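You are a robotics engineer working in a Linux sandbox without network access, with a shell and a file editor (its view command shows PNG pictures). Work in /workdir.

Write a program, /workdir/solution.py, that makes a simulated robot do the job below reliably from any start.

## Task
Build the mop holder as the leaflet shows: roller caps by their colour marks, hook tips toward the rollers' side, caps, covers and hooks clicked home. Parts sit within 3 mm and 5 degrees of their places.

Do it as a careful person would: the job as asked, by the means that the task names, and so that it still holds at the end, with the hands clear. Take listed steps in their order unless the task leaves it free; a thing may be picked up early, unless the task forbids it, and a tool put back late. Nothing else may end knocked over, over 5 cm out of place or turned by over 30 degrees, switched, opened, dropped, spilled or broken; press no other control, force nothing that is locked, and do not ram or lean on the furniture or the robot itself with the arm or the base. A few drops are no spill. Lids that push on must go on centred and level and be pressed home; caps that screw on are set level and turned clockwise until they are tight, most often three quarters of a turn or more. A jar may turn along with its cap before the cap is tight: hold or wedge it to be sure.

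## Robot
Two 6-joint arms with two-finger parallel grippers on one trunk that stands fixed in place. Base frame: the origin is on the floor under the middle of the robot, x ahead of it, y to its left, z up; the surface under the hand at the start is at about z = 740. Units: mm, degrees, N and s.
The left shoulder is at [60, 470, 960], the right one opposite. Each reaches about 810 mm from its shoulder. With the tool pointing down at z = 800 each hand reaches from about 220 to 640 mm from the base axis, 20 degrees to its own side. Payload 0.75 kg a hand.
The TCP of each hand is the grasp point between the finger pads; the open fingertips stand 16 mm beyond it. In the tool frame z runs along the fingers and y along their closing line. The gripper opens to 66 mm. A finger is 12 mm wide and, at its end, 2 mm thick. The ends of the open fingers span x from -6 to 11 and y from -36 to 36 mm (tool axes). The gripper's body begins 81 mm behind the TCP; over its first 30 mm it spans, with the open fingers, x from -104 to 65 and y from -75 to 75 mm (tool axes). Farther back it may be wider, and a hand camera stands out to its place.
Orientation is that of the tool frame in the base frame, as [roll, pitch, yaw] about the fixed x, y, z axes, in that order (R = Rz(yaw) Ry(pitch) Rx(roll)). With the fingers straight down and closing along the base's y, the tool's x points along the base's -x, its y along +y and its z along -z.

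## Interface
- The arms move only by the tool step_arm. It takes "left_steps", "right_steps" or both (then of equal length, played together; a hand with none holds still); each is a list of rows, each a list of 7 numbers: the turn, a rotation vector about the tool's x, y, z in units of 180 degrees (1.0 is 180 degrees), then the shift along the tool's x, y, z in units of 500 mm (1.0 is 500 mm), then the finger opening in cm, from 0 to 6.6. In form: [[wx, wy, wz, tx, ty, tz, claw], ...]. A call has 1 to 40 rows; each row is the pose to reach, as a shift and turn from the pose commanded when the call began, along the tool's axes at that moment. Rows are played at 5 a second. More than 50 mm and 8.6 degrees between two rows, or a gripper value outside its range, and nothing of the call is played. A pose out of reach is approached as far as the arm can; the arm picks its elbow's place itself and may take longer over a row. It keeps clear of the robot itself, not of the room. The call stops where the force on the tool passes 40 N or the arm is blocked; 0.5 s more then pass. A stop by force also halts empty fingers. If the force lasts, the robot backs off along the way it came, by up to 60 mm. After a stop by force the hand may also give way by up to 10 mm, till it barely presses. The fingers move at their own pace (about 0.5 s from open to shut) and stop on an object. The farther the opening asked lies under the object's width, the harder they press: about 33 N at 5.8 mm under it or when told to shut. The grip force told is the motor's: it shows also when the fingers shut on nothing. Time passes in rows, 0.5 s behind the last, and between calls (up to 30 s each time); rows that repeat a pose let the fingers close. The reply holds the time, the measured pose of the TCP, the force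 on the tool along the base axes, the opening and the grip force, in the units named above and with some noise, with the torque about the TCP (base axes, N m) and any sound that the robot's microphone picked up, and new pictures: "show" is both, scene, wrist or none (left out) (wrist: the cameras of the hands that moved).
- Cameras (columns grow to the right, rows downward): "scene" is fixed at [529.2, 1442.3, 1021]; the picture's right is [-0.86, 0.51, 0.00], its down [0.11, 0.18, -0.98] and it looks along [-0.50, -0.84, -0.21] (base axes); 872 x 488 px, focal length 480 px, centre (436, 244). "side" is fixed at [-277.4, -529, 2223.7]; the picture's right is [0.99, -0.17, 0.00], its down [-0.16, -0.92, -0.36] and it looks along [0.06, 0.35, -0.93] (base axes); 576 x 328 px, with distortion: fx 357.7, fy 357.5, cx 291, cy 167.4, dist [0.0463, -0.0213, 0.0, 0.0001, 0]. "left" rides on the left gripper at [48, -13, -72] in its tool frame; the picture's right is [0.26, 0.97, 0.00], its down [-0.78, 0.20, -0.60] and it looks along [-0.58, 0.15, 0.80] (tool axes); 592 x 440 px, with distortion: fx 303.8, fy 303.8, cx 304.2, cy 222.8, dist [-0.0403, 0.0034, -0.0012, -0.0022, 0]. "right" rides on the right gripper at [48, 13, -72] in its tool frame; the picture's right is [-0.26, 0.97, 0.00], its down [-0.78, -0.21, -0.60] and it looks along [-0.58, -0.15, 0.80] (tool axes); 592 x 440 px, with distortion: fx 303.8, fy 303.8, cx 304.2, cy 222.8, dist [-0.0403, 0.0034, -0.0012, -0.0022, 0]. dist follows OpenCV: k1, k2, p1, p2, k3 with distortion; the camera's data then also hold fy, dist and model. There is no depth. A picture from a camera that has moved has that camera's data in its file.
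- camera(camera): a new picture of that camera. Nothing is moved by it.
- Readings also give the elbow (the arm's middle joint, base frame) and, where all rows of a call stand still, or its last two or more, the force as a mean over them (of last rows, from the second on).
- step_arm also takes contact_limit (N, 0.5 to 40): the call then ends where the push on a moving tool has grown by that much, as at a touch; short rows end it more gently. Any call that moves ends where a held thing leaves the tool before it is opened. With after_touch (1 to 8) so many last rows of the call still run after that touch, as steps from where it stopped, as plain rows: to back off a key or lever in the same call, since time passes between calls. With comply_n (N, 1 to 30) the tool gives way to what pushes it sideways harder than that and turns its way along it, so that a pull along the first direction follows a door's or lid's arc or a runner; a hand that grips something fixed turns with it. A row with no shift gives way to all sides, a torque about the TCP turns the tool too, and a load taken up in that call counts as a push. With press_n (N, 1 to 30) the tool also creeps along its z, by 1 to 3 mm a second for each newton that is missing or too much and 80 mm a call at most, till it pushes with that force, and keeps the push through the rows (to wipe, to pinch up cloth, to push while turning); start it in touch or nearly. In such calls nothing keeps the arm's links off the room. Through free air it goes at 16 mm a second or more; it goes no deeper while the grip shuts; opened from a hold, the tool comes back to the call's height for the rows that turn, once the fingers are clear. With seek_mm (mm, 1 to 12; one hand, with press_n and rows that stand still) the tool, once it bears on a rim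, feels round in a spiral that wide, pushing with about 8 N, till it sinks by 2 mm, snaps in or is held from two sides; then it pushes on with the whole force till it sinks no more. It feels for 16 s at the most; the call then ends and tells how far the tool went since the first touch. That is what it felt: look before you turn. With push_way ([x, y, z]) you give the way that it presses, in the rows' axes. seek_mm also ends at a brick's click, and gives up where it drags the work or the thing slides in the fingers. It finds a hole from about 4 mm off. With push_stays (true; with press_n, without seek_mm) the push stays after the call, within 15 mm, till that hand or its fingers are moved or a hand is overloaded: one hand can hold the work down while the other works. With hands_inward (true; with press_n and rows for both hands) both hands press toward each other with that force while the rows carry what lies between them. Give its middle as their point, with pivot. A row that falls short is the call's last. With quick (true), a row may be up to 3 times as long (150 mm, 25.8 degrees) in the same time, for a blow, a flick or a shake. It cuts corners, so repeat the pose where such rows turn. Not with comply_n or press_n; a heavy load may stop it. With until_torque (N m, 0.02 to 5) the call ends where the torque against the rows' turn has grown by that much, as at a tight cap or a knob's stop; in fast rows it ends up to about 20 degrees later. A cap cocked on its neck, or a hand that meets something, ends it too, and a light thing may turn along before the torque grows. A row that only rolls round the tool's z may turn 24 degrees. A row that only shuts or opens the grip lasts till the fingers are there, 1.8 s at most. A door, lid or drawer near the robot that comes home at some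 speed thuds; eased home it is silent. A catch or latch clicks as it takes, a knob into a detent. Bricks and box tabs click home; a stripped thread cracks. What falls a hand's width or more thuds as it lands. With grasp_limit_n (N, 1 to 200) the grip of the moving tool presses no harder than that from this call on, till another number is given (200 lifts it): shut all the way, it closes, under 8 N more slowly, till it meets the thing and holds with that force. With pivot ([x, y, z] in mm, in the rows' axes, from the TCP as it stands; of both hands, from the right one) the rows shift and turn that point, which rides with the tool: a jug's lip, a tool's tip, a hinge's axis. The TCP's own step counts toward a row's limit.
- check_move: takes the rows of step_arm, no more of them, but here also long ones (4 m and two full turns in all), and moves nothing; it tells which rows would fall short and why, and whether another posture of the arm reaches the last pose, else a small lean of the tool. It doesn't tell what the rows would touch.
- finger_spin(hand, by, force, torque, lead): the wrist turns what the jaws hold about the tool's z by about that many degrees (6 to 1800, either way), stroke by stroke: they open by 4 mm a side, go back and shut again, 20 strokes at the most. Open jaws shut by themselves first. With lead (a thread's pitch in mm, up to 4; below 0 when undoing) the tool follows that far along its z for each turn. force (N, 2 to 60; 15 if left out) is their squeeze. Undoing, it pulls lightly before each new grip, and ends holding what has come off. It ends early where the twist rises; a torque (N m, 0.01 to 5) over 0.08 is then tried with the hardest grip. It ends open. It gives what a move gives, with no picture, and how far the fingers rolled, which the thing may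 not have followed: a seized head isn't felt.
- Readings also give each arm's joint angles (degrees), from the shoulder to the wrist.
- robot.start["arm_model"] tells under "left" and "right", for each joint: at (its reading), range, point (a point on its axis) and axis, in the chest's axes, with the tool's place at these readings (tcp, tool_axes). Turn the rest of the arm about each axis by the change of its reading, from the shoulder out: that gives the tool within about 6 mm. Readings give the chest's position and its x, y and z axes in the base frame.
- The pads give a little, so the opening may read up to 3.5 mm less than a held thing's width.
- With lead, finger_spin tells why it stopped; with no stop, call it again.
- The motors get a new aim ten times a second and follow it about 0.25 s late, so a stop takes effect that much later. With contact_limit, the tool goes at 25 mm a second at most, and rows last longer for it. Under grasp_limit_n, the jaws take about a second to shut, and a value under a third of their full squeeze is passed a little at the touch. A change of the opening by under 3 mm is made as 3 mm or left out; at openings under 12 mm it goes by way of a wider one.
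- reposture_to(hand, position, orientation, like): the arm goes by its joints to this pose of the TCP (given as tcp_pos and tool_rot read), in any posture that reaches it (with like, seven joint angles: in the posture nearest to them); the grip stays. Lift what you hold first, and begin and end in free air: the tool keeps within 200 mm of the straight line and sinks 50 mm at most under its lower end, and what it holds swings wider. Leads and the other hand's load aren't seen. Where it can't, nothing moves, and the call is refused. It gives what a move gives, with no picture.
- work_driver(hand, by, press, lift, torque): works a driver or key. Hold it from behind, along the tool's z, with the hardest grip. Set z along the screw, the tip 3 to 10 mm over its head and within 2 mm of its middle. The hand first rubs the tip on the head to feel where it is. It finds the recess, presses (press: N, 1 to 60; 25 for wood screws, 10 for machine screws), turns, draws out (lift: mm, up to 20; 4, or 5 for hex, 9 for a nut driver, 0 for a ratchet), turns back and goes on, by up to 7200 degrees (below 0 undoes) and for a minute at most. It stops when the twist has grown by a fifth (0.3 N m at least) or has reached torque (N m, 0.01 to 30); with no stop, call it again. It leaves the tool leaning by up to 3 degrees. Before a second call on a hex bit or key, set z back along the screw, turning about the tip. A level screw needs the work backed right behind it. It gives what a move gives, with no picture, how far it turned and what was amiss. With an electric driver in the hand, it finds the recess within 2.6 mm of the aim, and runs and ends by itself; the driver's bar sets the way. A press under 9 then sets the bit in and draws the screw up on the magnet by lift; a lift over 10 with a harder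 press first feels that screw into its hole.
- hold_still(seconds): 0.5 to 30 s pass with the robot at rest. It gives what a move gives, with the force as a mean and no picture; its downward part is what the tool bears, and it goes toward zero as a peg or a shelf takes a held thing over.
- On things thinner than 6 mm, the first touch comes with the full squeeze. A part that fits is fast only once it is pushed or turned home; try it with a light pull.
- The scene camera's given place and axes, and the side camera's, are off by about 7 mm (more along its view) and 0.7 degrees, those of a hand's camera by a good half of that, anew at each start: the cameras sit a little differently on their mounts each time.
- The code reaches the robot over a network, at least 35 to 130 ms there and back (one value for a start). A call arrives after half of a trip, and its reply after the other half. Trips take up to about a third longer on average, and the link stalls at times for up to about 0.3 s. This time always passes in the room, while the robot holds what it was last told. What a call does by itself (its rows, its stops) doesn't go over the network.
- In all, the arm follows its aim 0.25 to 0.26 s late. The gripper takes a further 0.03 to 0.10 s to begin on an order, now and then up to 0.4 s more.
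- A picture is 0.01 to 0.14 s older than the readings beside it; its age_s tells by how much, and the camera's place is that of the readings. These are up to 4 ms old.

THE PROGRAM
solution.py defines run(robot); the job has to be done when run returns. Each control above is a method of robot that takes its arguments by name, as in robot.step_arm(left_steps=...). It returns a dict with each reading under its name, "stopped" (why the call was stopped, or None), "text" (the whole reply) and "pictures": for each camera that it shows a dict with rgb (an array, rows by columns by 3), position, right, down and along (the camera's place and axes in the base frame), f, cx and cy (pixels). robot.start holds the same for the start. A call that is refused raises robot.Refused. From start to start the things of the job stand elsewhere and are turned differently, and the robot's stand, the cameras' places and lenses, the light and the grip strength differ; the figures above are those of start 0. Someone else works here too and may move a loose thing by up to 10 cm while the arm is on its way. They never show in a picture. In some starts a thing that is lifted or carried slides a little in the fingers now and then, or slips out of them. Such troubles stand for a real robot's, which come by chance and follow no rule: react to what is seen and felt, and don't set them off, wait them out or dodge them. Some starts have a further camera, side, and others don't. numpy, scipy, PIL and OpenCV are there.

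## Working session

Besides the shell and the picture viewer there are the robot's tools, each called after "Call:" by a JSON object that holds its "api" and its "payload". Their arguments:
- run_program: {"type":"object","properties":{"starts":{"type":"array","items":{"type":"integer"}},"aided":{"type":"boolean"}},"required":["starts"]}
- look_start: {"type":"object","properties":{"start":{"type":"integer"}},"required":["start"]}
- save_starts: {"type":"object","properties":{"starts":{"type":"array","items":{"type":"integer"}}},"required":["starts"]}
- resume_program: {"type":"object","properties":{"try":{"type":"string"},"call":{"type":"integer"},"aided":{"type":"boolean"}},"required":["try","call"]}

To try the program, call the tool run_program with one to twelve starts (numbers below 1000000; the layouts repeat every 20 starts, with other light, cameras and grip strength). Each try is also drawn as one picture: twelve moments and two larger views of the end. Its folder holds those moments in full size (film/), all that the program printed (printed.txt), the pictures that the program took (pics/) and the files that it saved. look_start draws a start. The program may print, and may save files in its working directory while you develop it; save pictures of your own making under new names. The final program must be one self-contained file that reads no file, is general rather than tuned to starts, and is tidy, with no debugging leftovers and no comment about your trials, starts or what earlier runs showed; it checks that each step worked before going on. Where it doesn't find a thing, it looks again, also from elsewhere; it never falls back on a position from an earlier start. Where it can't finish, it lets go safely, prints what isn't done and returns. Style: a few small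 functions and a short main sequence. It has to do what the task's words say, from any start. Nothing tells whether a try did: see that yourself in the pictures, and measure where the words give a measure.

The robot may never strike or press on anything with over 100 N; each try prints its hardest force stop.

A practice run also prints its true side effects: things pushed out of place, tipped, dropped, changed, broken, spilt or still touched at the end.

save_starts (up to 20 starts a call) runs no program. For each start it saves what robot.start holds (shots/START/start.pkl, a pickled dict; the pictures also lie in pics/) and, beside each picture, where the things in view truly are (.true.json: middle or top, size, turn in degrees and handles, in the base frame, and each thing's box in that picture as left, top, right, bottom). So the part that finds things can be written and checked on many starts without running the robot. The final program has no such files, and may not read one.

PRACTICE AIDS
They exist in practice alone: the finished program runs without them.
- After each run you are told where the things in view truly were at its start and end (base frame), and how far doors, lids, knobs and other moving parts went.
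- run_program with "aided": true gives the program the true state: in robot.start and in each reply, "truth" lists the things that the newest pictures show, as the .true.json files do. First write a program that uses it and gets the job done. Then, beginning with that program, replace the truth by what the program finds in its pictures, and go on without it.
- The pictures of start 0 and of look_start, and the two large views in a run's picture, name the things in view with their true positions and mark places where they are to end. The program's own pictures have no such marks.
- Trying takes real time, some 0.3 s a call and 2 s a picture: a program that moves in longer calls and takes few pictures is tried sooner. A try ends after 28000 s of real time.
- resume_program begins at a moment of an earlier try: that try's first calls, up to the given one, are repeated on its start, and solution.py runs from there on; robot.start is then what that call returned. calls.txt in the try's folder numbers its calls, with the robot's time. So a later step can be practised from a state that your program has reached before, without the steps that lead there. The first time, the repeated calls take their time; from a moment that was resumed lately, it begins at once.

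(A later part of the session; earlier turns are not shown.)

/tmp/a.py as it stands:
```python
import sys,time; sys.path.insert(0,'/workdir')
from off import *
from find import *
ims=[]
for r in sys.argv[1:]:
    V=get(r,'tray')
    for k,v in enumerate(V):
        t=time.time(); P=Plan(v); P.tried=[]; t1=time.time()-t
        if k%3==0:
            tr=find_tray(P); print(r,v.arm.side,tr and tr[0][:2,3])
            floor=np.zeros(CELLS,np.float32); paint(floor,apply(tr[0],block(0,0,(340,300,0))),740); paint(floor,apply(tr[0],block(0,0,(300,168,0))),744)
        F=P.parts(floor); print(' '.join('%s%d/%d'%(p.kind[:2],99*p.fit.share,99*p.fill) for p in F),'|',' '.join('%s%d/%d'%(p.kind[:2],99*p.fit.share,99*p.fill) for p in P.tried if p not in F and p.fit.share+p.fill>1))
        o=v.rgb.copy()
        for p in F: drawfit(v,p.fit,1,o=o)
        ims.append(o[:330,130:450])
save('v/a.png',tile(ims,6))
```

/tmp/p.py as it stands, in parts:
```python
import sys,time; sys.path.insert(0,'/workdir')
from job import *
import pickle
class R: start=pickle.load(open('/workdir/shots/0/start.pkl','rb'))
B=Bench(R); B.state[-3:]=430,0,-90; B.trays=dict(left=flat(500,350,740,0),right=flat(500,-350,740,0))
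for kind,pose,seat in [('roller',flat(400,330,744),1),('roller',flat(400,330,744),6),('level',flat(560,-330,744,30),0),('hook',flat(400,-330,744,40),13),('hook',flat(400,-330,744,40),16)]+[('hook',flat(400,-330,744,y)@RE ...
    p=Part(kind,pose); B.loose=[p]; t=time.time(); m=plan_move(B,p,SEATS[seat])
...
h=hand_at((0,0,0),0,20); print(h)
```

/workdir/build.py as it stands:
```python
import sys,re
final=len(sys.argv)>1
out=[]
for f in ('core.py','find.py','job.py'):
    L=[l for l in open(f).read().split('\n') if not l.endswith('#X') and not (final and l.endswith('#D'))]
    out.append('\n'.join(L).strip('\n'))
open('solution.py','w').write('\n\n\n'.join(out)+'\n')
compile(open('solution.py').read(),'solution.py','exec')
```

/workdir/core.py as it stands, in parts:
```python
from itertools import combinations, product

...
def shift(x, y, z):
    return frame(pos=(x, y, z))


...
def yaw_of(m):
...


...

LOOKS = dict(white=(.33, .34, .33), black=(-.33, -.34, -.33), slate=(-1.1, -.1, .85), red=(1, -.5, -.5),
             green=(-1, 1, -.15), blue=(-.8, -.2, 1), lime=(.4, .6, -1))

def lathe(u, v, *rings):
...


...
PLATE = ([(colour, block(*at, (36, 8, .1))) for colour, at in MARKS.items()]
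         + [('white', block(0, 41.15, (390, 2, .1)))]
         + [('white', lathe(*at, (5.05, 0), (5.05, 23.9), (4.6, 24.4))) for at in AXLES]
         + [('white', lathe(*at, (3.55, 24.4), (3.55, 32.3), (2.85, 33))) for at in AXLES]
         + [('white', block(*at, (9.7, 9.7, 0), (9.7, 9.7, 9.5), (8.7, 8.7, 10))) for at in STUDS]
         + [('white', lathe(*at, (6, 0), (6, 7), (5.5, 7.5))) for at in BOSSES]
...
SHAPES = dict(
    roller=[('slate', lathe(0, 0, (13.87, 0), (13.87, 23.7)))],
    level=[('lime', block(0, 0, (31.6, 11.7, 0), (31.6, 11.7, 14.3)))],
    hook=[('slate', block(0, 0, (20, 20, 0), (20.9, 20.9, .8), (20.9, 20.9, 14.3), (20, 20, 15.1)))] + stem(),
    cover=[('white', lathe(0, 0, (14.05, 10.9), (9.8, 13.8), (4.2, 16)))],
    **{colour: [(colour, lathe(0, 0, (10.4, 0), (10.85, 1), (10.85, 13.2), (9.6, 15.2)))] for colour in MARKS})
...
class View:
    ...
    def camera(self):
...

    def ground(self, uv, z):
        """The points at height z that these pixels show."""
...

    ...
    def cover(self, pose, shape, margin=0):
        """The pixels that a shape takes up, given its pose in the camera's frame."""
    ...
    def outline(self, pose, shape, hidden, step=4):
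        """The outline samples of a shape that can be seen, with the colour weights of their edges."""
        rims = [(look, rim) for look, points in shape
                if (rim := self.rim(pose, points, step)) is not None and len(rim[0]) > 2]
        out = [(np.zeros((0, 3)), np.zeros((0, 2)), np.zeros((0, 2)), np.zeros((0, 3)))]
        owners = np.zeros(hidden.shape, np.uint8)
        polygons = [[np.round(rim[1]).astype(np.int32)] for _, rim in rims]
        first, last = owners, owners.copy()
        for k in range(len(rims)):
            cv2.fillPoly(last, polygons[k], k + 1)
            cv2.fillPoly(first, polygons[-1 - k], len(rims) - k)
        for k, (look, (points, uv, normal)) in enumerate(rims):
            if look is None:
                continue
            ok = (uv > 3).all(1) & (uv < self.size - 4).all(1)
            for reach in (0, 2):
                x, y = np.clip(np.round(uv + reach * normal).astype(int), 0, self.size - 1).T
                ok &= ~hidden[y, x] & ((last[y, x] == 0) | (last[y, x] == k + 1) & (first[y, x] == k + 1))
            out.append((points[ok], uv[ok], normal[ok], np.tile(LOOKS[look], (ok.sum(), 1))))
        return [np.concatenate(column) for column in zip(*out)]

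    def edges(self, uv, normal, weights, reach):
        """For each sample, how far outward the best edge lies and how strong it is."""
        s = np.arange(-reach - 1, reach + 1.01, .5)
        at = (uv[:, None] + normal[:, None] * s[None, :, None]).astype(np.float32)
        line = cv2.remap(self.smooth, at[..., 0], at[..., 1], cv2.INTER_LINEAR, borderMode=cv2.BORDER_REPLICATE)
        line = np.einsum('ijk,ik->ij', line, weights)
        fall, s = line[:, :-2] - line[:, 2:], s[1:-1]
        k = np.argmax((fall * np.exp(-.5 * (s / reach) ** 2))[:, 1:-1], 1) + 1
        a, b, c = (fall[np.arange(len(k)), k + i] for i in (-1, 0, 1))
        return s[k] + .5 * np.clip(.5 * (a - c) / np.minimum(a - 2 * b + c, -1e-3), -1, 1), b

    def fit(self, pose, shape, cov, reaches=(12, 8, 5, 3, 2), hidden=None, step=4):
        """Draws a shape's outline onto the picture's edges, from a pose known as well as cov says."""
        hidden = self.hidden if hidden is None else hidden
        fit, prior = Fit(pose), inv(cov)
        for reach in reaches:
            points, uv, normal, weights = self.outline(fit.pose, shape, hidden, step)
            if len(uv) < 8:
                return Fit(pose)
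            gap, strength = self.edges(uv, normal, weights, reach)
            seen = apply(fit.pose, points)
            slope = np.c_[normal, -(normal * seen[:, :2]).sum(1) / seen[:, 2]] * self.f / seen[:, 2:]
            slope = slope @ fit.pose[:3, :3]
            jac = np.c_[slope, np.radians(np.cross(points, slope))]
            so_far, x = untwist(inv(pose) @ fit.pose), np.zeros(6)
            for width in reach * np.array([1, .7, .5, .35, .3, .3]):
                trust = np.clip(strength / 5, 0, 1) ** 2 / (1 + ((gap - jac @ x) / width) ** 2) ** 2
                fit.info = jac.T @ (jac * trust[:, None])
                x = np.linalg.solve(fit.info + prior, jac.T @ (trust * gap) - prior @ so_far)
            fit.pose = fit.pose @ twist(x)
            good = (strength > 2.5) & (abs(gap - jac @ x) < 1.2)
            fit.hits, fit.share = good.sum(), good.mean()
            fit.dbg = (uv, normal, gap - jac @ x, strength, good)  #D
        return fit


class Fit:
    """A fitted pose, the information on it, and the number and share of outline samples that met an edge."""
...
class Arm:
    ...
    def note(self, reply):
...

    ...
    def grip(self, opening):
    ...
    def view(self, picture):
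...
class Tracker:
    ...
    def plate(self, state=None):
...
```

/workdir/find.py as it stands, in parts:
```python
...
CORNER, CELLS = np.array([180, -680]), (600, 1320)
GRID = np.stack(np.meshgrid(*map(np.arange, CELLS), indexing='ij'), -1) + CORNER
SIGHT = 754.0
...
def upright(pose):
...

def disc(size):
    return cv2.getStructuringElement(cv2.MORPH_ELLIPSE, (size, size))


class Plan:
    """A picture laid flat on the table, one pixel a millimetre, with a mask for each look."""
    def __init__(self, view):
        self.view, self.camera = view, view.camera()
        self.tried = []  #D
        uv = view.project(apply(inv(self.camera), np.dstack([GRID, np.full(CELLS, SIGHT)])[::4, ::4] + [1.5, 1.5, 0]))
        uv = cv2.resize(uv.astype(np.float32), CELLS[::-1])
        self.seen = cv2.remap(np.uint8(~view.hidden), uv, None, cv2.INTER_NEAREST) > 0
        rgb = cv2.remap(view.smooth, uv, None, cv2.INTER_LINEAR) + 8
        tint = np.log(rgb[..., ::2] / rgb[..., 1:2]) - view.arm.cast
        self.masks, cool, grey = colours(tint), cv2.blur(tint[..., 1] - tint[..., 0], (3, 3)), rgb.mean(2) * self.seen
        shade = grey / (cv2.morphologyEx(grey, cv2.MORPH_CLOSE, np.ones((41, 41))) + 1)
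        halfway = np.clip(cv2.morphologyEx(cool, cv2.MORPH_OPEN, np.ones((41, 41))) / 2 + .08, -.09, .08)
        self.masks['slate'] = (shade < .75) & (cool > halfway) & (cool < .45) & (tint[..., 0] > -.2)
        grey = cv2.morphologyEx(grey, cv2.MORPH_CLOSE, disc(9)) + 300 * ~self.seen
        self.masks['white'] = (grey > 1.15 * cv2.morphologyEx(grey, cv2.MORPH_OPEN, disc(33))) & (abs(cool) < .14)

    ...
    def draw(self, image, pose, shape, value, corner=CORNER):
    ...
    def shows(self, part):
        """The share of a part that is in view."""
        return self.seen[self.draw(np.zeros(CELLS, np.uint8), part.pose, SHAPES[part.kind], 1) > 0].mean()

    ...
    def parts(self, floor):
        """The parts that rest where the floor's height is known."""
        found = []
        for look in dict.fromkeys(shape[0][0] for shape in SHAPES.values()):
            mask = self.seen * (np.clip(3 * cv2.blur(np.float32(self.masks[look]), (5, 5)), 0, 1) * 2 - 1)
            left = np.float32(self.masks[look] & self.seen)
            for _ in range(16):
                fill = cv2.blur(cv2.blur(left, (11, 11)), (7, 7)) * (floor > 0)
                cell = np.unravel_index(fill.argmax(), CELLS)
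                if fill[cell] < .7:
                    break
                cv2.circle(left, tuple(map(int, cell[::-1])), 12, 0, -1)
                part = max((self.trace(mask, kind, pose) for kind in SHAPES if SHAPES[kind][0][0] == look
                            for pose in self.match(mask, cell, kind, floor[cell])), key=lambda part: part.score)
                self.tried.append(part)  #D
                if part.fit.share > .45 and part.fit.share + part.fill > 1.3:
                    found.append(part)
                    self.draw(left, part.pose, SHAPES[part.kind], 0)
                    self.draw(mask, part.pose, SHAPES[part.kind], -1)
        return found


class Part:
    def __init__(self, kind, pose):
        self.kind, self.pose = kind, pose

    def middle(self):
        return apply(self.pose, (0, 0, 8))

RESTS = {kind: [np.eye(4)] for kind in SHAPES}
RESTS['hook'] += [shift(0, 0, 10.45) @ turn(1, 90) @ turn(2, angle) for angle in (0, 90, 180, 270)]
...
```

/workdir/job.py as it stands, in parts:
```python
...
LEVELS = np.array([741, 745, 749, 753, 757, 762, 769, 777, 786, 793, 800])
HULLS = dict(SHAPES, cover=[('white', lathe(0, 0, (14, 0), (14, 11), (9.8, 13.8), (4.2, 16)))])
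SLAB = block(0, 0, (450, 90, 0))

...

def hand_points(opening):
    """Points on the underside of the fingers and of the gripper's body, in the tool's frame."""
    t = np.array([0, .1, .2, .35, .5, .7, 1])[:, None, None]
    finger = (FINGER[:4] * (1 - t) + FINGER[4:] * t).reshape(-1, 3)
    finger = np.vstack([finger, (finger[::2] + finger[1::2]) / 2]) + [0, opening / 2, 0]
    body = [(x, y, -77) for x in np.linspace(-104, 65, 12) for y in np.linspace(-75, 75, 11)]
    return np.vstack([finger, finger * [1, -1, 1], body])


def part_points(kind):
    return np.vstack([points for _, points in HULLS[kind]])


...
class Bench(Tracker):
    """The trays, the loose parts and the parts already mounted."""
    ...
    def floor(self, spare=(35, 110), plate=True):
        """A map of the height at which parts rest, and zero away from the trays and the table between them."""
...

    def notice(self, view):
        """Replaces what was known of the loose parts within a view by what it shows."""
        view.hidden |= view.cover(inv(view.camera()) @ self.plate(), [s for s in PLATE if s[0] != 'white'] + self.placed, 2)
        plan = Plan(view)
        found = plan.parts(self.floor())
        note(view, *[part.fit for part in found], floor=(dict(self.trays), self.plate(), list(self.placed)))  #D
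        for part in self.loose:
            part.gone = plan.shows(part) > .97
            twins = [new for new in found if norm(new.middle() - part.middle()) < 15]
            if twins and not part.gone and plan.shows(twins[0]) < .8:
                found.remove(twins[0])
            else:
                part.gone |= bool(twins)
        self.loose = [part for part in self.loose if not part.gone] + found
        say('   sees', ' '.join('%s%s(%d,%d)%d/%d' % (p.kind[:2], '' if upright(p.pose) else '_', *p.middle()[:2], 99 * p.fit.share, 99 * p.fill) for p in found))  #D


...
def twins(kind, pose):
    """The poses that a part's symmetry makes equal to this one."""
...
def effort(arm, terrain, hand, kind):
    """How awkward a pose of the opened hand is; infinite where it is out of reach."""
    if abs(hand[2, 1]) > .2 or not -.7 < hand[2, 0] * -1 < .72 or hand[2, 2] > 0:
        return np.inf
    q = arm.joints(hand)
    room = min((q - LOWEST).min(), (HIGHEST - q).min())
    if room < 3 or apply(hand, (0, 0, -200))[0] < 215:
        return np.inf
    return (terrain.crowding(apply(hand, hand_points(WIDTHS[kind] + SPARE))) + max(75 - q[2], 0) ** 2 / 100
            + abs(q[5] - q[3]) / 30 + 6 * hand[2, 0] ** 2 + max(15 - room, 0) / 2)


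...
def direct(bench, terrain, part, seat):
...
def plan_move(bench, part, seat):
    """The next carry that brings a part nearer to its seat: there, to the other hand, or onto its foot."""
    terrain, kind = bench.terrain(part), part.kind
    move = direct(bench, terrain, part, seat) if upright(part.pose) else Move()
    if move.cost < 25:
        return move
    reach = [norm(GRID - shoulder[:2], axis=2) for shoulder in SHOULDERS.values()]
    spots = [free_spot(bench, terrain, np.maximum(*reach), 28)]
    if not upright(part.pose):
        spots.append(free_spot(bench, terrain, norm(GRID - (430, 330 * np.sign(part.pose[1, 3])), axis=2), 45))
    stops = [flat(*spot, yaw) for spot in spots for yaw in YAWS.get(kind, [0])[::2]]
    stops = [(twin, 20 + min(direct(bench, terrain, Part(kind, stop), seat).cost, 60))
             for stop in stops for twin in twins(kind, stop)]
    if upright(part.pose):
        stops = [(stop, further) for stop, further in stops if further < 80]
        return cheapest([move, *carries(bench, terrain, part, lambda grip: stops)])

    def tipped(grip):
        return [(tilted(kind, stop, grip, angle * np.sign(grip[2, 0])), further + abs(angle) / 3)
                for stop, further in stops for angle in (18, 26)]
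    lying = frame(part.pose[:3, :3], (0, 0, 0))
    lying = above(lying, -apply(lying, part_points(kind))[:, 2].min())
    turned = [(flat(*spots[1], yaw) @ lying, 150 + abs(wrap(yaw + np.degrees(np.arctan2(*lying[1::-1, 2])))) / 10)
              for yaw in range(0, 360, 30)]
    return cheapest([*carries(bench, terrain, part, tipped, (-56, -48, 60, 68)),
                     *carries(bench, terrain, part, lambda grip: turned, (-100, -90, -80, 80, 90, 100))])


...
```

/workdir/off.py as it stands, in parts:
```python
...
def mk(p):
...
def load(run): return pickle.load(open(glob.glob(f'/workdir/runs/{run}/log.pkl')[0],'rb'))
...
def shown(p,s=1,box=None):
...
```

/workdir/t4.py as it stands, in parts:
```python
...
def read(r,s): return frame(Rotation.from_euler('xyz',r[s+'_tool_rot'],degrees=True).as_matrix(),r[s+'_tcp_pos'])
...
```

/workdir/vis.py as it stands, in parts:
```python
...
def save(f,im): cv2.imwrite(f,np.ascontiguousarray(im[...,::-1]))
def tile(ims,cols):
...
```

```bash
cd /workdir && python3 - <<'E'
s=open('job.py').read()
s=s.replace("not -.7 < hand[2, 0] * -1 < .72","not -.7 < hand[2, 0] < .52")
s=s.replace("angle * np.sign(grip[2, 0])","-angle * np.sign(grip[2, 0])")
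s=s.replace('''    stops = [(twin, 20 + min(direct(bench, terrain, Part(kind, stop), seat).cost, 60))
             for stop in stops for twin in twins(kind, stop)]
''','''    stops = [(stop, 20 + min(direct(bench, terrain, Part(kind, stop), seat).cost, 60)) for stop in stops]
    stops = [(twin, further) for stop, further in stops for twin in twins(kind, stop)]
''')
s=s.replace("def hand_points(","@lru_cache\ndef hand_points(").replace("def part_points(","@lru_cache\ndef part_points(")
open('job.py','w').write(s)
s=open('core.py').read()
s=s.replace("from itertools","from functools import lru_cache\nfrom itertools")
open('core.py','w').write(s)
E
python3 /tmp/p.py && python3 build.py
```

```text
roller 1 left 0.4 True [442. 140. 752.] [0. 0. 1.] [0, 0] [-15, -45] 0.1 s
roller 6 left 22.2 False [354.   0. 740.] [0. 0. 1.] [5, 5] [-15, -60] 0.3 s
level 0 right 4.6 True [454.  -57.5 752. ] [0. 0. 1.] [15, 15] [30, 90] 0.1 s
hook 13 right 27.3 False [354.   0. 740.] [0. 0. 1.] [5, 5] [40, 60] 0.3 s
hook 16 right 3.6 True [ 402.  -172.5  752. ] [0. 0. 1.] [-10, -10] [130, 0] 0.1 s
hook 13 right 41.2 False [354.    0.  743.1] [-0.2  0.3  1. ] [-30, 42] [0, 120] 0.4 s
hook 13 right 41.3 False [354.    0.  743.1] [-0.2  0.3  1. ] [-30, 42] [60, 120] 0.4 s
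hook 13 right 41.3 False [354.    0.  743.1] [-0.2  0.3  1. ] [-30, 42] [120, 120] 0.4 s
hook 13 right 156.6 False [ 430.  -330.   754.5] [ 1. -0.  0.] [-10, -10] [0, -180] 0.4 s
hook 13 right 45.5 False [354.    0.  743.1] [-0.2  0.3  1. ] [-30, 42] [-120, 120] 0.4 s
[[-0.9  0.   0.3 -2.3]
 [ 0.   1.   0.   0. ]
 [-0.3  0.  -0.9 17.2]
 [ 0.   0.   0.   1. ]]
```

Call:
{"api": "run_program", "payload": {"starts": [3], "aided": true}}

```text
start 3: the program ran to its end; ended at 611 s after 403 calls; force stops 0; side effects: none; picture: runs/017_start3/film.png
truly, at the start (base frame, mm): mop holder plate middle [491.0, -85.0, 763.0], turned 65.0 degrees; rubber roller middle [333.0, 314.0, 756.0], turned 91.0 degrees; rubber roller middle [334.0, 264.0, 756.0], turned 91.0 degrees; rubber roller middle [312.0, 207.0, 756.0], turned 156.0 degrees; rubber roller middle [421.0, 320.0, 756.0], turned 64.0 degrees; rubber roller middle [394.0, 264.0, 756.0], turned 91.0 degrees; rubber roller middle [430.0, 213.0, 756.0], turned -13.0 degrees; spirit level middle [539.0, -507.0, 751.0], turned 179.0 degrees; red roller cap middle [575.0, 329.0, 752.0], turned 44.0 degrees; red roller cap middle [501.0, 327.0, 752.0], turned -108.0 degrees; blue roller cap middle [573.0, 217.0, 752.0], turned 85.0 degrees; blue roller cap middle [474.0, 215.0, 752.0], turned 91.0 degrees; green roller cap middle [562.0, 264.0, 752.0], turned -114.0 degrees; green roller cap middle [474.0, 265.0, 752.0], turned 91.0 degrees; cloth hook middle [372.0, -371.0, 755.0], turned 81.0 degrees; cloth hook middle [380.0, -472.0, 755.0], turned -18.0 degrees
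truly, at the end (base frame, mm): mop holder plate middle [374.0, -85.0, 763.0], turned 91.0 degrees; rubber roller middle [131.0, -142.0, 60.0], turned 124.0 degrees; rubber roller middle [300.0, -18.0, 752.0], turned 60.0 degrees; rubber roller middle [364.0, -224.0, 764.0], turned -113.0 degrees; rubber roller middle [304.0, -26.0, 776.0], turned 67.0 degrees; rubber roller middle [288.0, -47.0, 754.0], turned -32.0 degrees; rubber roller middle [272.0, -66.0, 754.0], turned -31.0 degrees; spirit level middle [349.0, -28.0, 759.0], turned -89.0 degrees; red roller cap middle [575.0, 329.0, 752.0], turned 44.0 degrees; red roller cap middle [501.0, 327.0, 752.0], turned -108.0 degrees; blue roller cap middle [573.0, 217.0, 752.0], turned 85.0 degrees; blue roller cap middle [474.0, 215.0, 752.0], turned 91.0 degrees; green roller cap middle [562.0, 264.0, 752.0], turned -114.0 degrees; green roller cap middle [474.0, 265.0, 752.0], turned 91.0 degrees; cloth hook middle [372.0, -371.0, 755.0], turned 73.0 degrees; cloth hook middle [380.0, -472.0, 755.0], turned -24.0 degrees
Not done: no roller could be mounted
```

```bash
cd /workdir && grep -v "lower\|push" runs/017_start3/log.txt | cut -c1-200 | head -90
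```

```text
   0 left mount 0.97 [ 51.2 -13.6 -74.9]
   1 right mount 0.97 [ 51.5  15.1 -76. ]
   5 right plate 320 0.93 [489.9 -90.3  64.1]
   7 right plate 320 0.98 [493.8 -88.9  64.6]
   9 right plate 440 0.86 [494.4 -88.5  64.8]
  11 right plate 285 0.87 [495.  -89.   64.8]
  15 left plate 339 0.95 [491.3 -84.7  65.3]
  17 left plate 466 0.96 [490.7 -84.1  65.3]
  19 left plate 269 0.91 [490.5 -83.8  65.5]
  21 left plate 461 0.94 [490.3 -83.5  65.5]
  24 left tray [443.1 265.8] 0.7
  27 right tray [ 446.2 -439.4] -6.7
  29    sees ho_(418,-478)97/82 ho_(367,-467)96/96 le(539,-507)99/96 co(479,-483)92/89 co(512,-425)90/89
  31    sees ho_(435,-370)67/72 ho_(418,-478)82/86 le(540,-508)99/95 co(480,-484)87/96
  33    sees ho_(435,-368)66/90 ho_(419,-476)95/73 co(480,-482)97/98 co(514,-424)95/95
  35    sees ho_(434,-368)76/92 ho_(369,-384)72/96 ho_(367,-467)96/87 co(513,-423)92/84
  37    sees ro(310,209)93/89 ro(331,315)93/81 ro(332,265)97/84 ro(391,266)95/74 ro(427,214)92/76 bl(570,219)99/76 bl(471,217)99/80 gr(471,267)91/88 gr(558,266)78/83
  39    sees ro(419,322)80/84 ro(428,213)99/86 re(499,328)99/98 bl(571,219)99/89 bl(473,216)99/95 gr(559,265)99/91 gr(472,265)74/92
  41    sees ro(419,322)92/84 ro(428,215)86/85 re(573,331)99/98 re(499,329)99/99 bl(472,217)99/92 gr(559,266)99/95 gr(472,267)95/95
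  43    sees ro(310,209)81/90 ro(332,265)97/91 ro(331,315)99/90 ro(391,266)99/88 ro(418,322)99/83 re(498,329)99/98 re(572,331)99/96 bl(571,220)99/84 bl(472,217)99/90 gr(558,266)91/89 gr(471,267)99/94
  48 left holds 9.3
  54 right holds 9.3
  74 left plate 516 0.94 [374.1 -83.8  91.1] wanted [378.9 -83.3  90.3]
  77 right plate 198 0.93 [375.3 -84.6  91.1] wanted [378.9 -83.3  90.3]
  77 level [57.5 24. ] right cost 1.6 from [ 540.2 -508.1  743.7] to [350.2 -27.6 752. ] FINAL lean 5.0 5.0 yaw -0.8 91.1 t 0.1
  81    sees le(540,-508)99/95
  85    pick [-0.7  0.2 -0.6] width 10.8 moved [ 0.7 -0.2 -0.8]
  88    in hand 32 1.00 [0.2 0.1 0.5 0.1 0.2 0.1]
  88    plate 167 0.92 [ 1.   0.5  0.7 -0.1 -0.1 -0. ] [ 0.2  0.1  0.2  0.  -0.  -0. ]
  89    settled True 0 [ 0.2 -0.3  9.9] q [ 55.4  44.9  74.3   4.   57.4 -35.7]
 100    RESULT level - 0.4 60 0.87 [ 0.2  0.4 -0.6 -0.1  0.  -0.1]
 100 roller [-140.   12.] left cost 20.7 from [391.8 266.3 743.4] to [294.   0. 740.]  lean 5.1 5.0 yaw -30.0 -60.0 t 1.9
 104    sees ro(393,265)84/92 ro(421,322)84/91 ro(429,213)91/88 bl(570,219)70/60 bl(474,216)99/82 gr(472,267)77/87 gr(558,266)68/67
 108    pick [ 0.1  0.4 -0.3] width 26.8 moved [ 1.6 -0.3 -0.6]
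 111    in hand 40 0.62 [-0.   0.2  0.2 -0.  -0.5 -0. ]
 112    down [-0.9 -0.7 -0. ]
 116    sees co(481,-486)99/98 co(514,-426)99/72
 116 roller [-140.   12.] left cost 20.8 from [429.4 213.8 743. ] to [294.   0. 740.]  lean 5.0 5.0 yaw -30.0 -60.0 t 1.5
 119    sees ro(429,213)76/89 re(499,328)77/96 bl(473,216)90/90 bl(572,218)95/60 gr(473,266)83/90
 124    pick [ 0.5 -0.   0.5] width 26.2 moved [-0.1  0.2  0.1]
 127    in hand 36 0.51 [ 1.2  0.2 -0.8 -0.1  1.1  0. ]
 127    in hand 6 0.10 [-12.1  -0.1  -3.9  -0.   -1.    0. ]
 131    sees ho_(367,-381)92/39 ro(377,-96)45/97 ho_(419,-483)99/36 co(481,-487)99/98 co(515,-428)99/79
 131 roller [-140.   12.] right cost 0.5 from [377.3 -96.6 752.3] to [ 365.5 -224.6  752. ] FINAL lean -5.0 -5.0 yaw 60.0 46.1 t 1.3
 135    sees bl(472,216)85/60
 135    not there
 135 roller [-140.   12.] left cost 20.9 from [332.1 265.6 743.4] to [294.   0. 740.]  lean 0.0 0.0 yaw -30.0 -60.0 t 1.2
 139    sees ro(332,315)82/91 ro(333,265)84/93 bl(473,216)99/70 bl(572,219)99/49 gr(471,266)71/74
 143    pick [ 0.8  0.6 -0.2] width 26.8 moved [ 1.3 -0.4 -0.5]
 146    in hand 31 0.47 [ 0.3  0.2  0.  -0.1 -0.3  0. ]
 146    in hand 33 0.50 [ 0.5  0.2 -0.2 -0.1 -1.6  0. ]
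 150    sees ho_(368,-380)97/55 co(379,-540)76/94 co(395,-513)99/49
 150 roller [-140.   12.] left cost 20.9 from [332.8 315.4 743. ] to [294.   0. 740.]  lean 0.0 0.0 yaw -30.0 -60.0 t 0.8
 152    sees ro(332,315)88/92 ro(420,322)90/83 re(571,331)67/70 re(497,329)67/79 bl(570,219)72/61 bl(473,216)85/77 gr(558,266)66/62 gr(471,267)72/81
 156    pick [-0.9  0.4 -0.1] width 26.8 moved [-0.4 -0.   0. ]
 159    in hand 14 0.22 [ 0.1 -0.1  0.1 -0.   0.1  0. ]
 159    in hand 28 0.35 [ 7.4  0.1 -9.7 -0.   7.9 -0. ]
 163    sees ho_(368,-380)97/57 co(379,-540)70/94
 163 roller [-140.   12.] left cost 21.7 from [420.8 322.4 742.9] to [294.   0. 740.]  lean -0.0 0.0 yaw -45.0 -60.0 t 0.6
 165    sees ro(420,322)82/94 bl(473,216)89/91 bl(573,218)70/77 gr(561,265)79/81 gr(473,266)99/95
 170    pick [0.9 0.2 0.6] width 26.2 moved [-0.4 -0.   0.2]
 172    heard thud
 173    in hand 25 0.37 [ 1.   0.1 -0.5 -0.1  1.2  0. ]
 173    in hand 14 0.18 [ 5.6 -0.1  2.8  0.  -0.4 -0. ]
 177    sees ho_(369,-383)99/50 ho_(420,-483)99/38
 177 roller [-140.   12.] left cost 22.8 from [310.3 209.3 743.5] to [294.   0. 740.]  lean -0.0 0.0 yaw 0.0 -60.0 t 0.3
 179    sees ro(310,209)79/92 re(571,330)69/66 re(498,328)71/85 bl(471,216)77/58 gr(470,266)68/69
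 185    pick [-0.5  0.6  0.1] width 26.6 moved [ 0.3 -0.3 -0.3]
 188    in hand 27 0.42 [-0.6  0.4 -0.9 -0.   0.3 -0. ]
 188    in hand 23 0.35 [ 0.4 -0.1 -2.7  0.1 -0.4 -0. ]
 192    sees ho_(368,-381)97/59 ho_(380,-229)45/83 co(379,-542)68/94
 192 no move for roller 0
 195    sees ro(283,35)92/69 co(277,1)49/95 bl(572,219)99/78 bl(473,216)99/83 gr(559,265)78/84 gr(472,266)84/91
 197    sees re(499,329)99/98 bl(572,219)99/88 bl(473,217)99/96 gr(560,266)91/91 gr(472,266)95/90
 199    sees re(499,329)99/99 re(573,331)99/98 bl(473,218)99/89 gr(472,267)99/96 gr(560,266)99/94
 201    sees re(499,330)99/98 re(573,331)99/95 bl(571,219)99/85 bl(473,217)99/90 gr(559,266)86/88 gr(472,267)96/93
 203    sees ho_(420,-478)94/85 ho_(369,-468)96/96 co(481,-484)94/91 co(514,-426)88/88
 205    sees ho_(436,-371)71/80 ho_(419,-479)82/86 co(481,-484)87/96
 207    sees ho_(436,-369)63/91 ho_(420,-477)98/74 co(481,-482)91/98 co(515,-424)97/95
 209    sees ho_(436,-368)74/88 ho_(371,-384)75/96 ho_(369,-467)94/84 co(515,-423)87/88
 209 roller [-140.   12.] right cost 2.9 from [284.   35.9 739.2] to [ 365.5 -224.6  752. ] FINAL lean 10.0 10.0 yaw 60.0 1.1 t 0.1
 211    sees ro(282,35)82/71 re(568,327)70/64 re(496,327)75/74 bl(470,215)77/56 gr(469,265)81/67
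 217    pick [-0.3 -0.7  0.7] width 26.8 moved [-1.4 -0.3  1.2]
 220    in hand 34 0.52 [-0.3 -0.2  0.5  0.1 -0.1 -0. ]
 220    in hand 41 0.62 [-0.7 -0.2  0.9  0.   1.9 -0. ]
 220    plate 247 0.83 [ 0.5 -0.3 -0.   0.1  0.  -0. ] [ 0.1 -0.  -0.   0.   0.   0. ]
 222    settled True 1 [-0.1  0.4 38.3] q [ 42.5  18.1 117.3 -12.4  37.   53.1]
 239    RESULT roller - -1.0 34 0.42 [ 0.2 -0.1 -0.3  0.   0.   0. ]
 239 no move for roller 0
 243    sees bl(572,219)99/79 bl(473,217)99/85 gr(559,265)76/82 gr(471,266)96/89
```

```bash
cd /workdir && python3 off.py 017_start3 88 100 104 111 116 127 146 220 239
```

```text
(no output)
```

View /workdir/v/a.png

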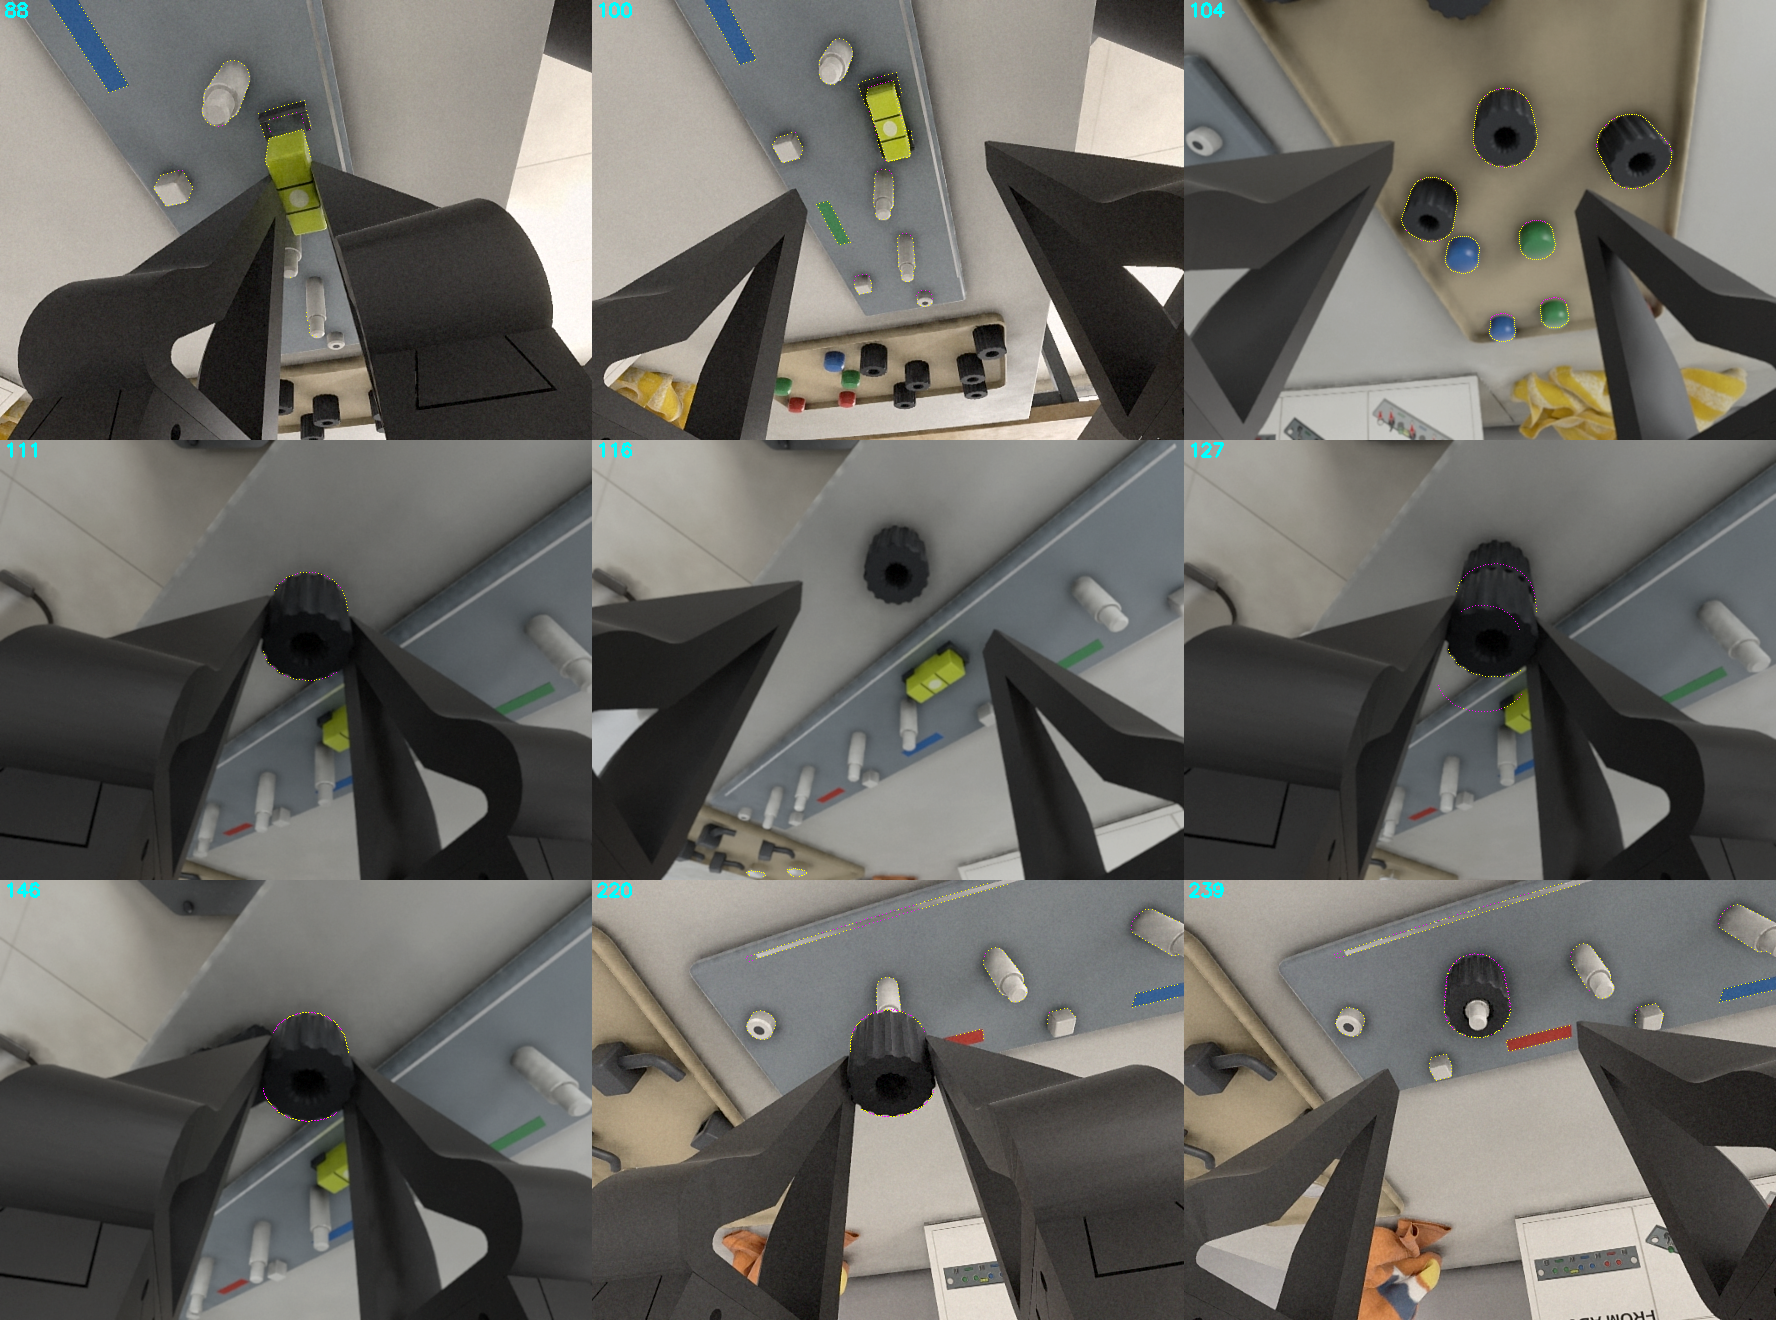

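```bash
cd /workdir && cat > redo.py <<'E'
"""re-run detection offline: python3 redo.py RUN key..."""
import sys
from off import *
from job import *
def bench_for(p):
    B=Bench.__new__(Bench); B.trays,P,B.placed=p['floor']; B.state=np.array([P[0,3],P[1,3],yaw_of(P)]); B.loose=[]; return B
def plan_for(p):
    v=mk(p); B=bench_for(p); B.hide_plate(v) if hasattr(B,'hide_plate') else None; P=Plan(v); return v,B,P,P.parts(B.floor())
if __name__=='__main__':
    ims=[]
    for a in sys.argv[1:]:
        if 'start' in a: S=dict(load(a)[1]); continue
        p=S[int(a)]; v,B,P,F=plan_for(p)
        print(a,' '.join('%s%s(%d,%d)%d/%d%s'%(q.kind[:2],'' if upright(q.pose) else '_',*q.middle()[:2],99*q.fit.share,99*q.fill,'' if q in F else '?') for q in P.tried))
        p['fits']=[(q.fit.dbg[0],q.fit.dbg[4]) for q in F if hasattr(q.fit,'dbg')]; ims.append(shown(p))
        c=v.ground(np.array([296.,130]),750)[:2]-CORNER; m=np.zeros(CELLS+(3,),np.uint8); m[P.seen]=60
        for k,col in dict(slate=(200,0,200),white=(255,255,255),red=(255,0,0),green=(0,255,0),blue=(0,0,255),lime=(255,255,0)).items(): m[P.masks[k]&P.seen]=col
        ims.append(cv2.resize(cv2.getRectSubPix(m,(296,220),(c[1],c[0])),None,fx=2,fy=2,interpolation=cv2.INTER_NEAREST))
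    o=tile(ims,4 if len(ims)>2 else 2); k=min(1,1800/o.shape[1]); save('v/a.png',cv2.resize(o,None,fx=k,fy=k,interpolation=cv2.INTER_AREA))
E
python3 redo.py 017_start3 116 131 195 211
```

```text
116 ro(343,-66)22/98? ho(337,-85)26/89? ho_(339,-101)21/90? ro(351,-190)23/71? ho_(339,-201)23/87? ro(343,-66)21/98? ro(375,-93)36/94? ro(378,-97)38/88? ho_(417,-476)84/31? ho_(389,-196)19/53? ho_(372,-150)50/55? ro(351,-190)23/71? ho_(342,-211)27/86? ho_(437,-373)81/33? ho_(384,-173)37/53? ho_(382,-105)34/88? le(349,-27)82/94 co(481,-486)99/98 co(514,-426)99/72 co(300,59)0/60? co(306,66)23/53? co(373,-190)19/25? co(373,-245)10/25? co(377,-428)52/-10? co(491,-525)0/26? co(367,-64)23/15? co(358,-273)37/4? co(386,-132)24/34? co(392,-133)30/30? co(598,-368)33/-24? co(372,-243)29/25? co(375,-189)19/23? co(320,11)20/16?
131 ho(338,2)21/69? ro(348,-71)28/97? ro(347,-71)29/97? ro(349,-122)28/98? ro(341,-110)18/95? ho_(344,-219)29/93? ho_(346,-178)44/97? ho_(346,-177)42/97? ho_(350,-232)30/82? ro(352,-126)20/98? ro(371,-89)24/94? ho_(367,-381)92/39 ro(367,-145)24/90? ro(377,-96)42/98? ho_(384,-108)37/94? ho(378,-160)31/75? le(349,-27)85/95 co(481,-487)99/98 co(515,-428)99/79 co(370,-188)27/26? co(307,63)30/47? co(320,12)20/16? co(374,-68)35/13? co(358,-276)43/1? co(386,-127)24/19? co(373,-242)25/22? co(391,-137)47/24? co(370,-188)30/27? co(372,-242)22/21? co(381,-263)26/13? co(376,-206)18/17? co(370,56)15/1? co(396,-247)36/-9? gr(388,37)13/-25?
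195 ho(344,50)42/70? ro(283,35)92/69 ro(300,-17)99/19? ho_(335,122)22/44? co(275,275)15/74? co(276,269)17/80? co(277,1)49/95 co(272,251)9/76? co(266,296)0/76? co(329,-8)31/53? co(293,13)22/15? co(265,227)0/53? co(368,53)49/31? bl(572,219)99/78 bl(473,216)99/83 gr(559,265)78/84 gr(472,266)84/91
211 ho(332,-4)28/81? ho_(377,-9)28/90? ho_(378,-8)47/93 ro(282,35)82/71 ro(322,-29)12/92? ho_(319,-35)21/89? ro(314,-30)24/86? ro(322,-27)13/92? ho_(358,110)12/-18? ho_(328,108)19/21? ho_(333,54)18/25? ho_(336,60)19/47? ho_(333,-51)27/44? le(348,-26)64/90 le(464,259)0/-4? le(548,254)0/1? co(295,10)32/99? co(308,-27)31/96? co(302,15)43/99? co(342,151)45/51? co(397,150)43/43? co(367,148)33/51? co(302,11)40/99? co(306,43)32/52? co(353,128)25/61? co(309,-41)27/67? co(400,-34)18/-27? co(365,15)40/21? re(568,327)70/64 re(496,327)75/74 bl(470,215)77/56 bl(565,215)74/32? bl(571,219)77/31? bl(563,214)66/31? gr(469,265)81/67 gr(555,263)72/53? gr(555,263)72/54?
```

View /workdir/v/a.png

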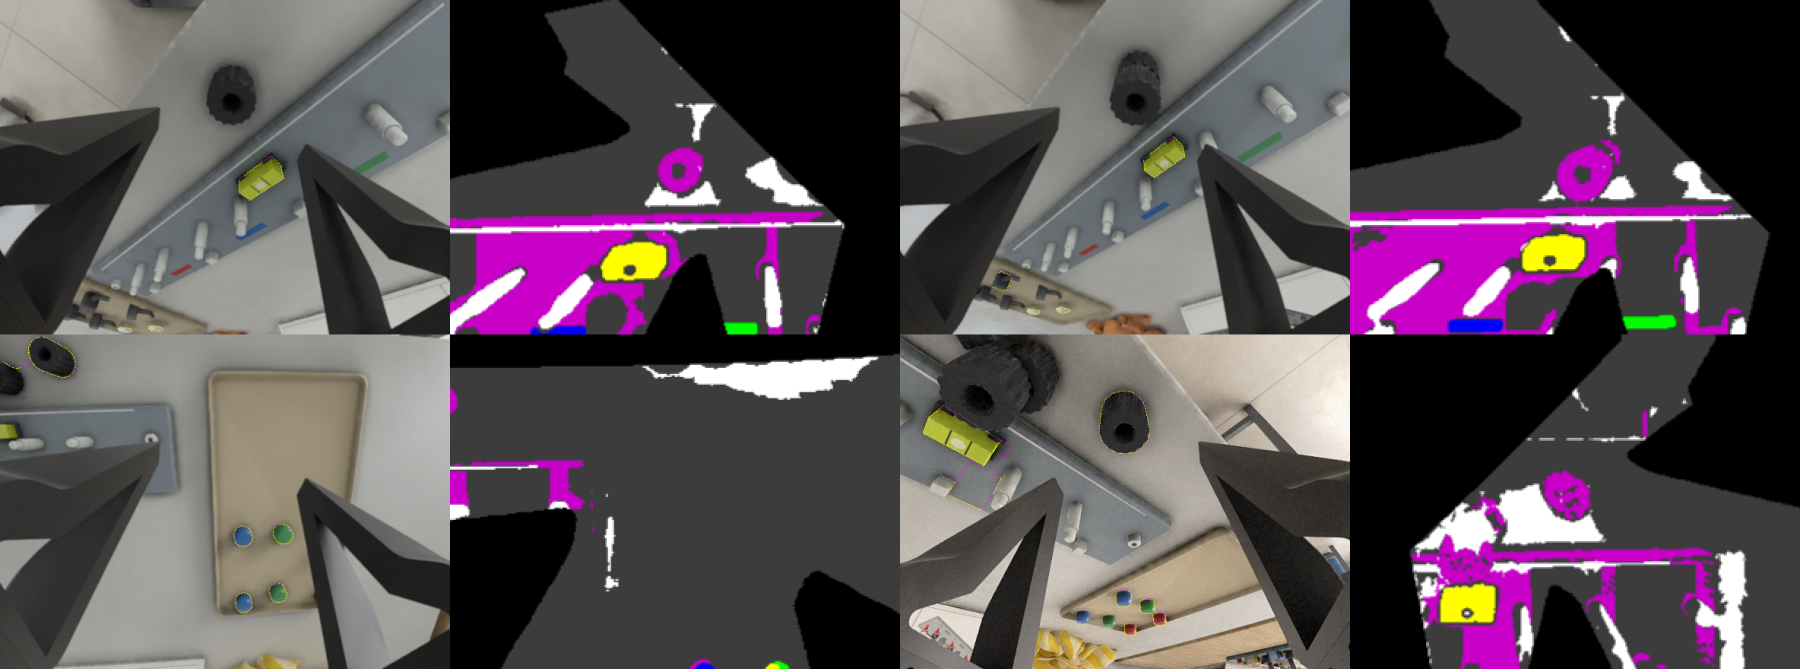

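```bash
cd /workdir && python3 - <<'E'
s=open('core.py').read()
s=s.replace('''LOOKS = dict(white=(.33, .34, .33), black=(-.33, -.34, -.33), slate=(-1.1, -.1, .85), red=(1, -.5, -.5),
             green=(-1, 1, -.15), blue=(-.8, -.2, 1), lime=(.4, .6, -1))''','''BRIGHT, DARK = (.33, .34, .33), (-.33, -.34, -.33)
LOOKS = dict(white=[BRIGHT] * 2, black=[DARK] * 2, slate=[(-1.1, -.1, .85), (-.2, -.2, -.2)], red=[(1, -.5, -.5)] * 2,
             green=[(-1, 1, -.15)] * 2, blue=[(-.8, -.2, 1)] * 2, lime=[(.4, .6, -1)] * 2)''')
s=s.replace("np.zeros((0, 2)), np.zeros((0, 3)))]","np.zeros((0, 2)), np.zeros((0, 2, 3)))]")
s=s.replace("np.tile(LOOKS[look], (ok.sum(), 1))","np.tile(LOOKS[look], (ok.sum(), 1, 1))")
s=s.replace('''        line = np.einsum('ijk,ik->ij', line, weights)
        fall, s = line[:, :-2] - line[:, 2:], s[1:-1]
''','''        fall, s = np.einsum('ijk,ilk->ijl', line[:, :-2] - line[:, 2:], weights).max(2), s[1:-1]
''')
s=s.replace("good = (strength > 2.5) & (abs(gap - jac @ x) < 1.2)","good = (strength > 2.5) & (abs(gap - jac @ x) < np.hypot(1.1, .55 * self.f / seen[:, 2]))")
open('core.py','w').write(s)

s=open('find.py').read()
s=s.replace('''        self.seen = cv2.remap(np.uint8(~view.hidden), uv, None, cv2.INTER_NEAREST) > 0
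''','''        self.seen = cv2.remap(np.uint8(~view.hidden), uv, None, cv2.INTER_NEAREST) > 0
        self.seen &= norm(GRID - self.camera[:2, 3], axis=2) < 1.5 * (self.camera[2, 3] - SIGHT)
''')
i=s.index("        shade = "); j=s.index("        grey = cv2.morphologyEx(grey, cv2.MORPH_CLOSE, disc(9))")
s=s[:i]+'''        light = cv2.morphologyEx(cv2.morphologyEx(rgb.mean(2), cv2.MORPH_OPEN, square(13)) * self.seen, cv2.MORPH_CLOSE, square(41))
        halfway = np.clip(cv2.morphologyEx(cool, cv2.MORPH_OPEN, square(41)) / 2 + .09, -.08, .2)
        shade = grey / (light + 1)
        self.masks['slate'] = (cool - halfway > (shade - .6) / 2.5) & (shade < .8) & (cool < .45) & (tint[..., 0] > -.2)
'''+s[j:]
s=s.replace("def disc(size):","def square(size):\n    return np.ones((size, size), np.uint8)\n\n\ndef disc(size):")
s=s.replace("for _ in range(16):","for _ in range(30):")
s=s.replace('''                if part.fit.share > .45 and part.fit.share + part.fill > 1.3:
''','''                if part.fit.share > .6 and part.fill > .5 and part.fit.share + part.fill > 1.4:
''')
s=s.replace('''                    self.draw(mask, part.pose, SHAPES[part.kind], -1)
        return found
''','''                    self.draw(mask, part.pose, SHAPES[part.kind], -1)
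                elif look != 'white' and fill[cell] > .85:
                    strays.append(Part('stray', shift(*GRID[cell], floor[cell])))
        return found + [stray for stray in strays if all(norm(stray.middle() - part.middle()) > 18 for part in found)]
''').replace("        found = []\n","        found, strays = [], []\n")
s=s.replace("        self.kind, self.pose = kind, pose\n","        self.kind, self.pose = kind, pose\n        self.fit, self.fill = Fit(pose), 0  #D\n")
s=s.replace("part.pose, SHAPES[part.kind], 1) > 0].mean()","part.pose, HULLS[part.kind], 1) > 0].mean()")
s=s.replace("RESTS = {kind","""HULLS = dict(SHAPES, cover=[('white', lathe(0, 0, (14, 0), (14, 11), (9.8, 13.8), (4.2, 16)))],
             stray=[(None, lathe(0, 0, (12, 0), (12, 28)))])
RESTS = {kind""")
open('find.py','w').write(s)

s=open('job.py').read()
s=s.replace("HULLS = dict(SHAPES, cover=[('white', lathe(0, 0, (14, 0), (14, 11), (9.8, 13.8), (4.2, 16)))])\n","")
i=s.index("        view.hidden |= view.cover(inv(view.camera())"); j=s.index("        note(view, *[part.fit")
s=s[:i]+'''        plan = Plan(view)
        found = plan.parts(self.free_floor(plan))
'''+s[j:]
s=s.replace('''    def notice(self, view):''','''    def free_floor(self, plan):
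        taken = plan.draw(np.zeros(CELLS, np.uint8), self.plate(), PLATE + self.placed, 1)
        return self.floor() * (cv2.dilate(taken, disc(7)) == 0)

    def notice(self, view):''')
open('job.py','w').write(s)
s=open('redo.py').read()
s=s.replace("B.hide_plate(v) if hasattr(B,'hide_plate') else None; P=Plan(v); return v,B,P,P.parts(B.floor())","P=Plan(v); return v,B,P,P.parts(B.free_floor(P))").replace("for q in P.tried))","for q in F+[q for q in P.tried if q not in F and q.fit.share+q.fill>1.1]),len(P.tried))")
open('redo.py','w').write(s)
E
python3 redo.py 017_start3 116 131 195 211 31 104; python3 /tmp/a.py 016_start20 016_start30 015_start7 | cut -c1-150; cp v/a.png v/b.png;  python3 redo.py 017_start3 116 131 195 211 31 104 >/dev/null
```

```text
116 ro(292,0)94/97 6
131 st(293,-7)0/0 st(312,-14)0/0 ro(295,-6)20/98? ro(305,-9)30/95? ro(292,0)58/96? ro(298,-12)34/97? 7
195 ro(283,35)92/95 bl(572,219)99/78 bl(473,216)99/83 gr(559,265)83/84 gr(472,266)94/91 st(304,-2)0/0 ro(300,-16)99/29? co(277,1)49/95? co(281,1)23/92? 14
211 ro(282,35)95/98 st(326,-30)0/0 co(295,10)36/99? co(308,-27)39/96? co(302,15)49/99? co(302,11)49/99? 8
31 ho_(435,-371)67/92 ho_(418,-478)82/86 le(540,-508)99/95 co(480,-484)87/96 co(424,-340)46/85? 7
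104 ro(393,265)98/96 ro(421,322)94/95 ro(429,213)97/93 bl(474,216)99/82 gr(472,267)87/87 co(329,164)44/98? co(335,164)47/91? 12Traceback (most recent call last):
  File "/tmp/a.py", line 10, in <module>
    tr=find_tray(P); print(r,v.arm.side,tr and tr[0][:2,3])
                                        ^^^^^^^^^^^^^^^^^^
ValueError: The truth value of an array with more than one element is ambiguous. Use a.any() or a.all()
```

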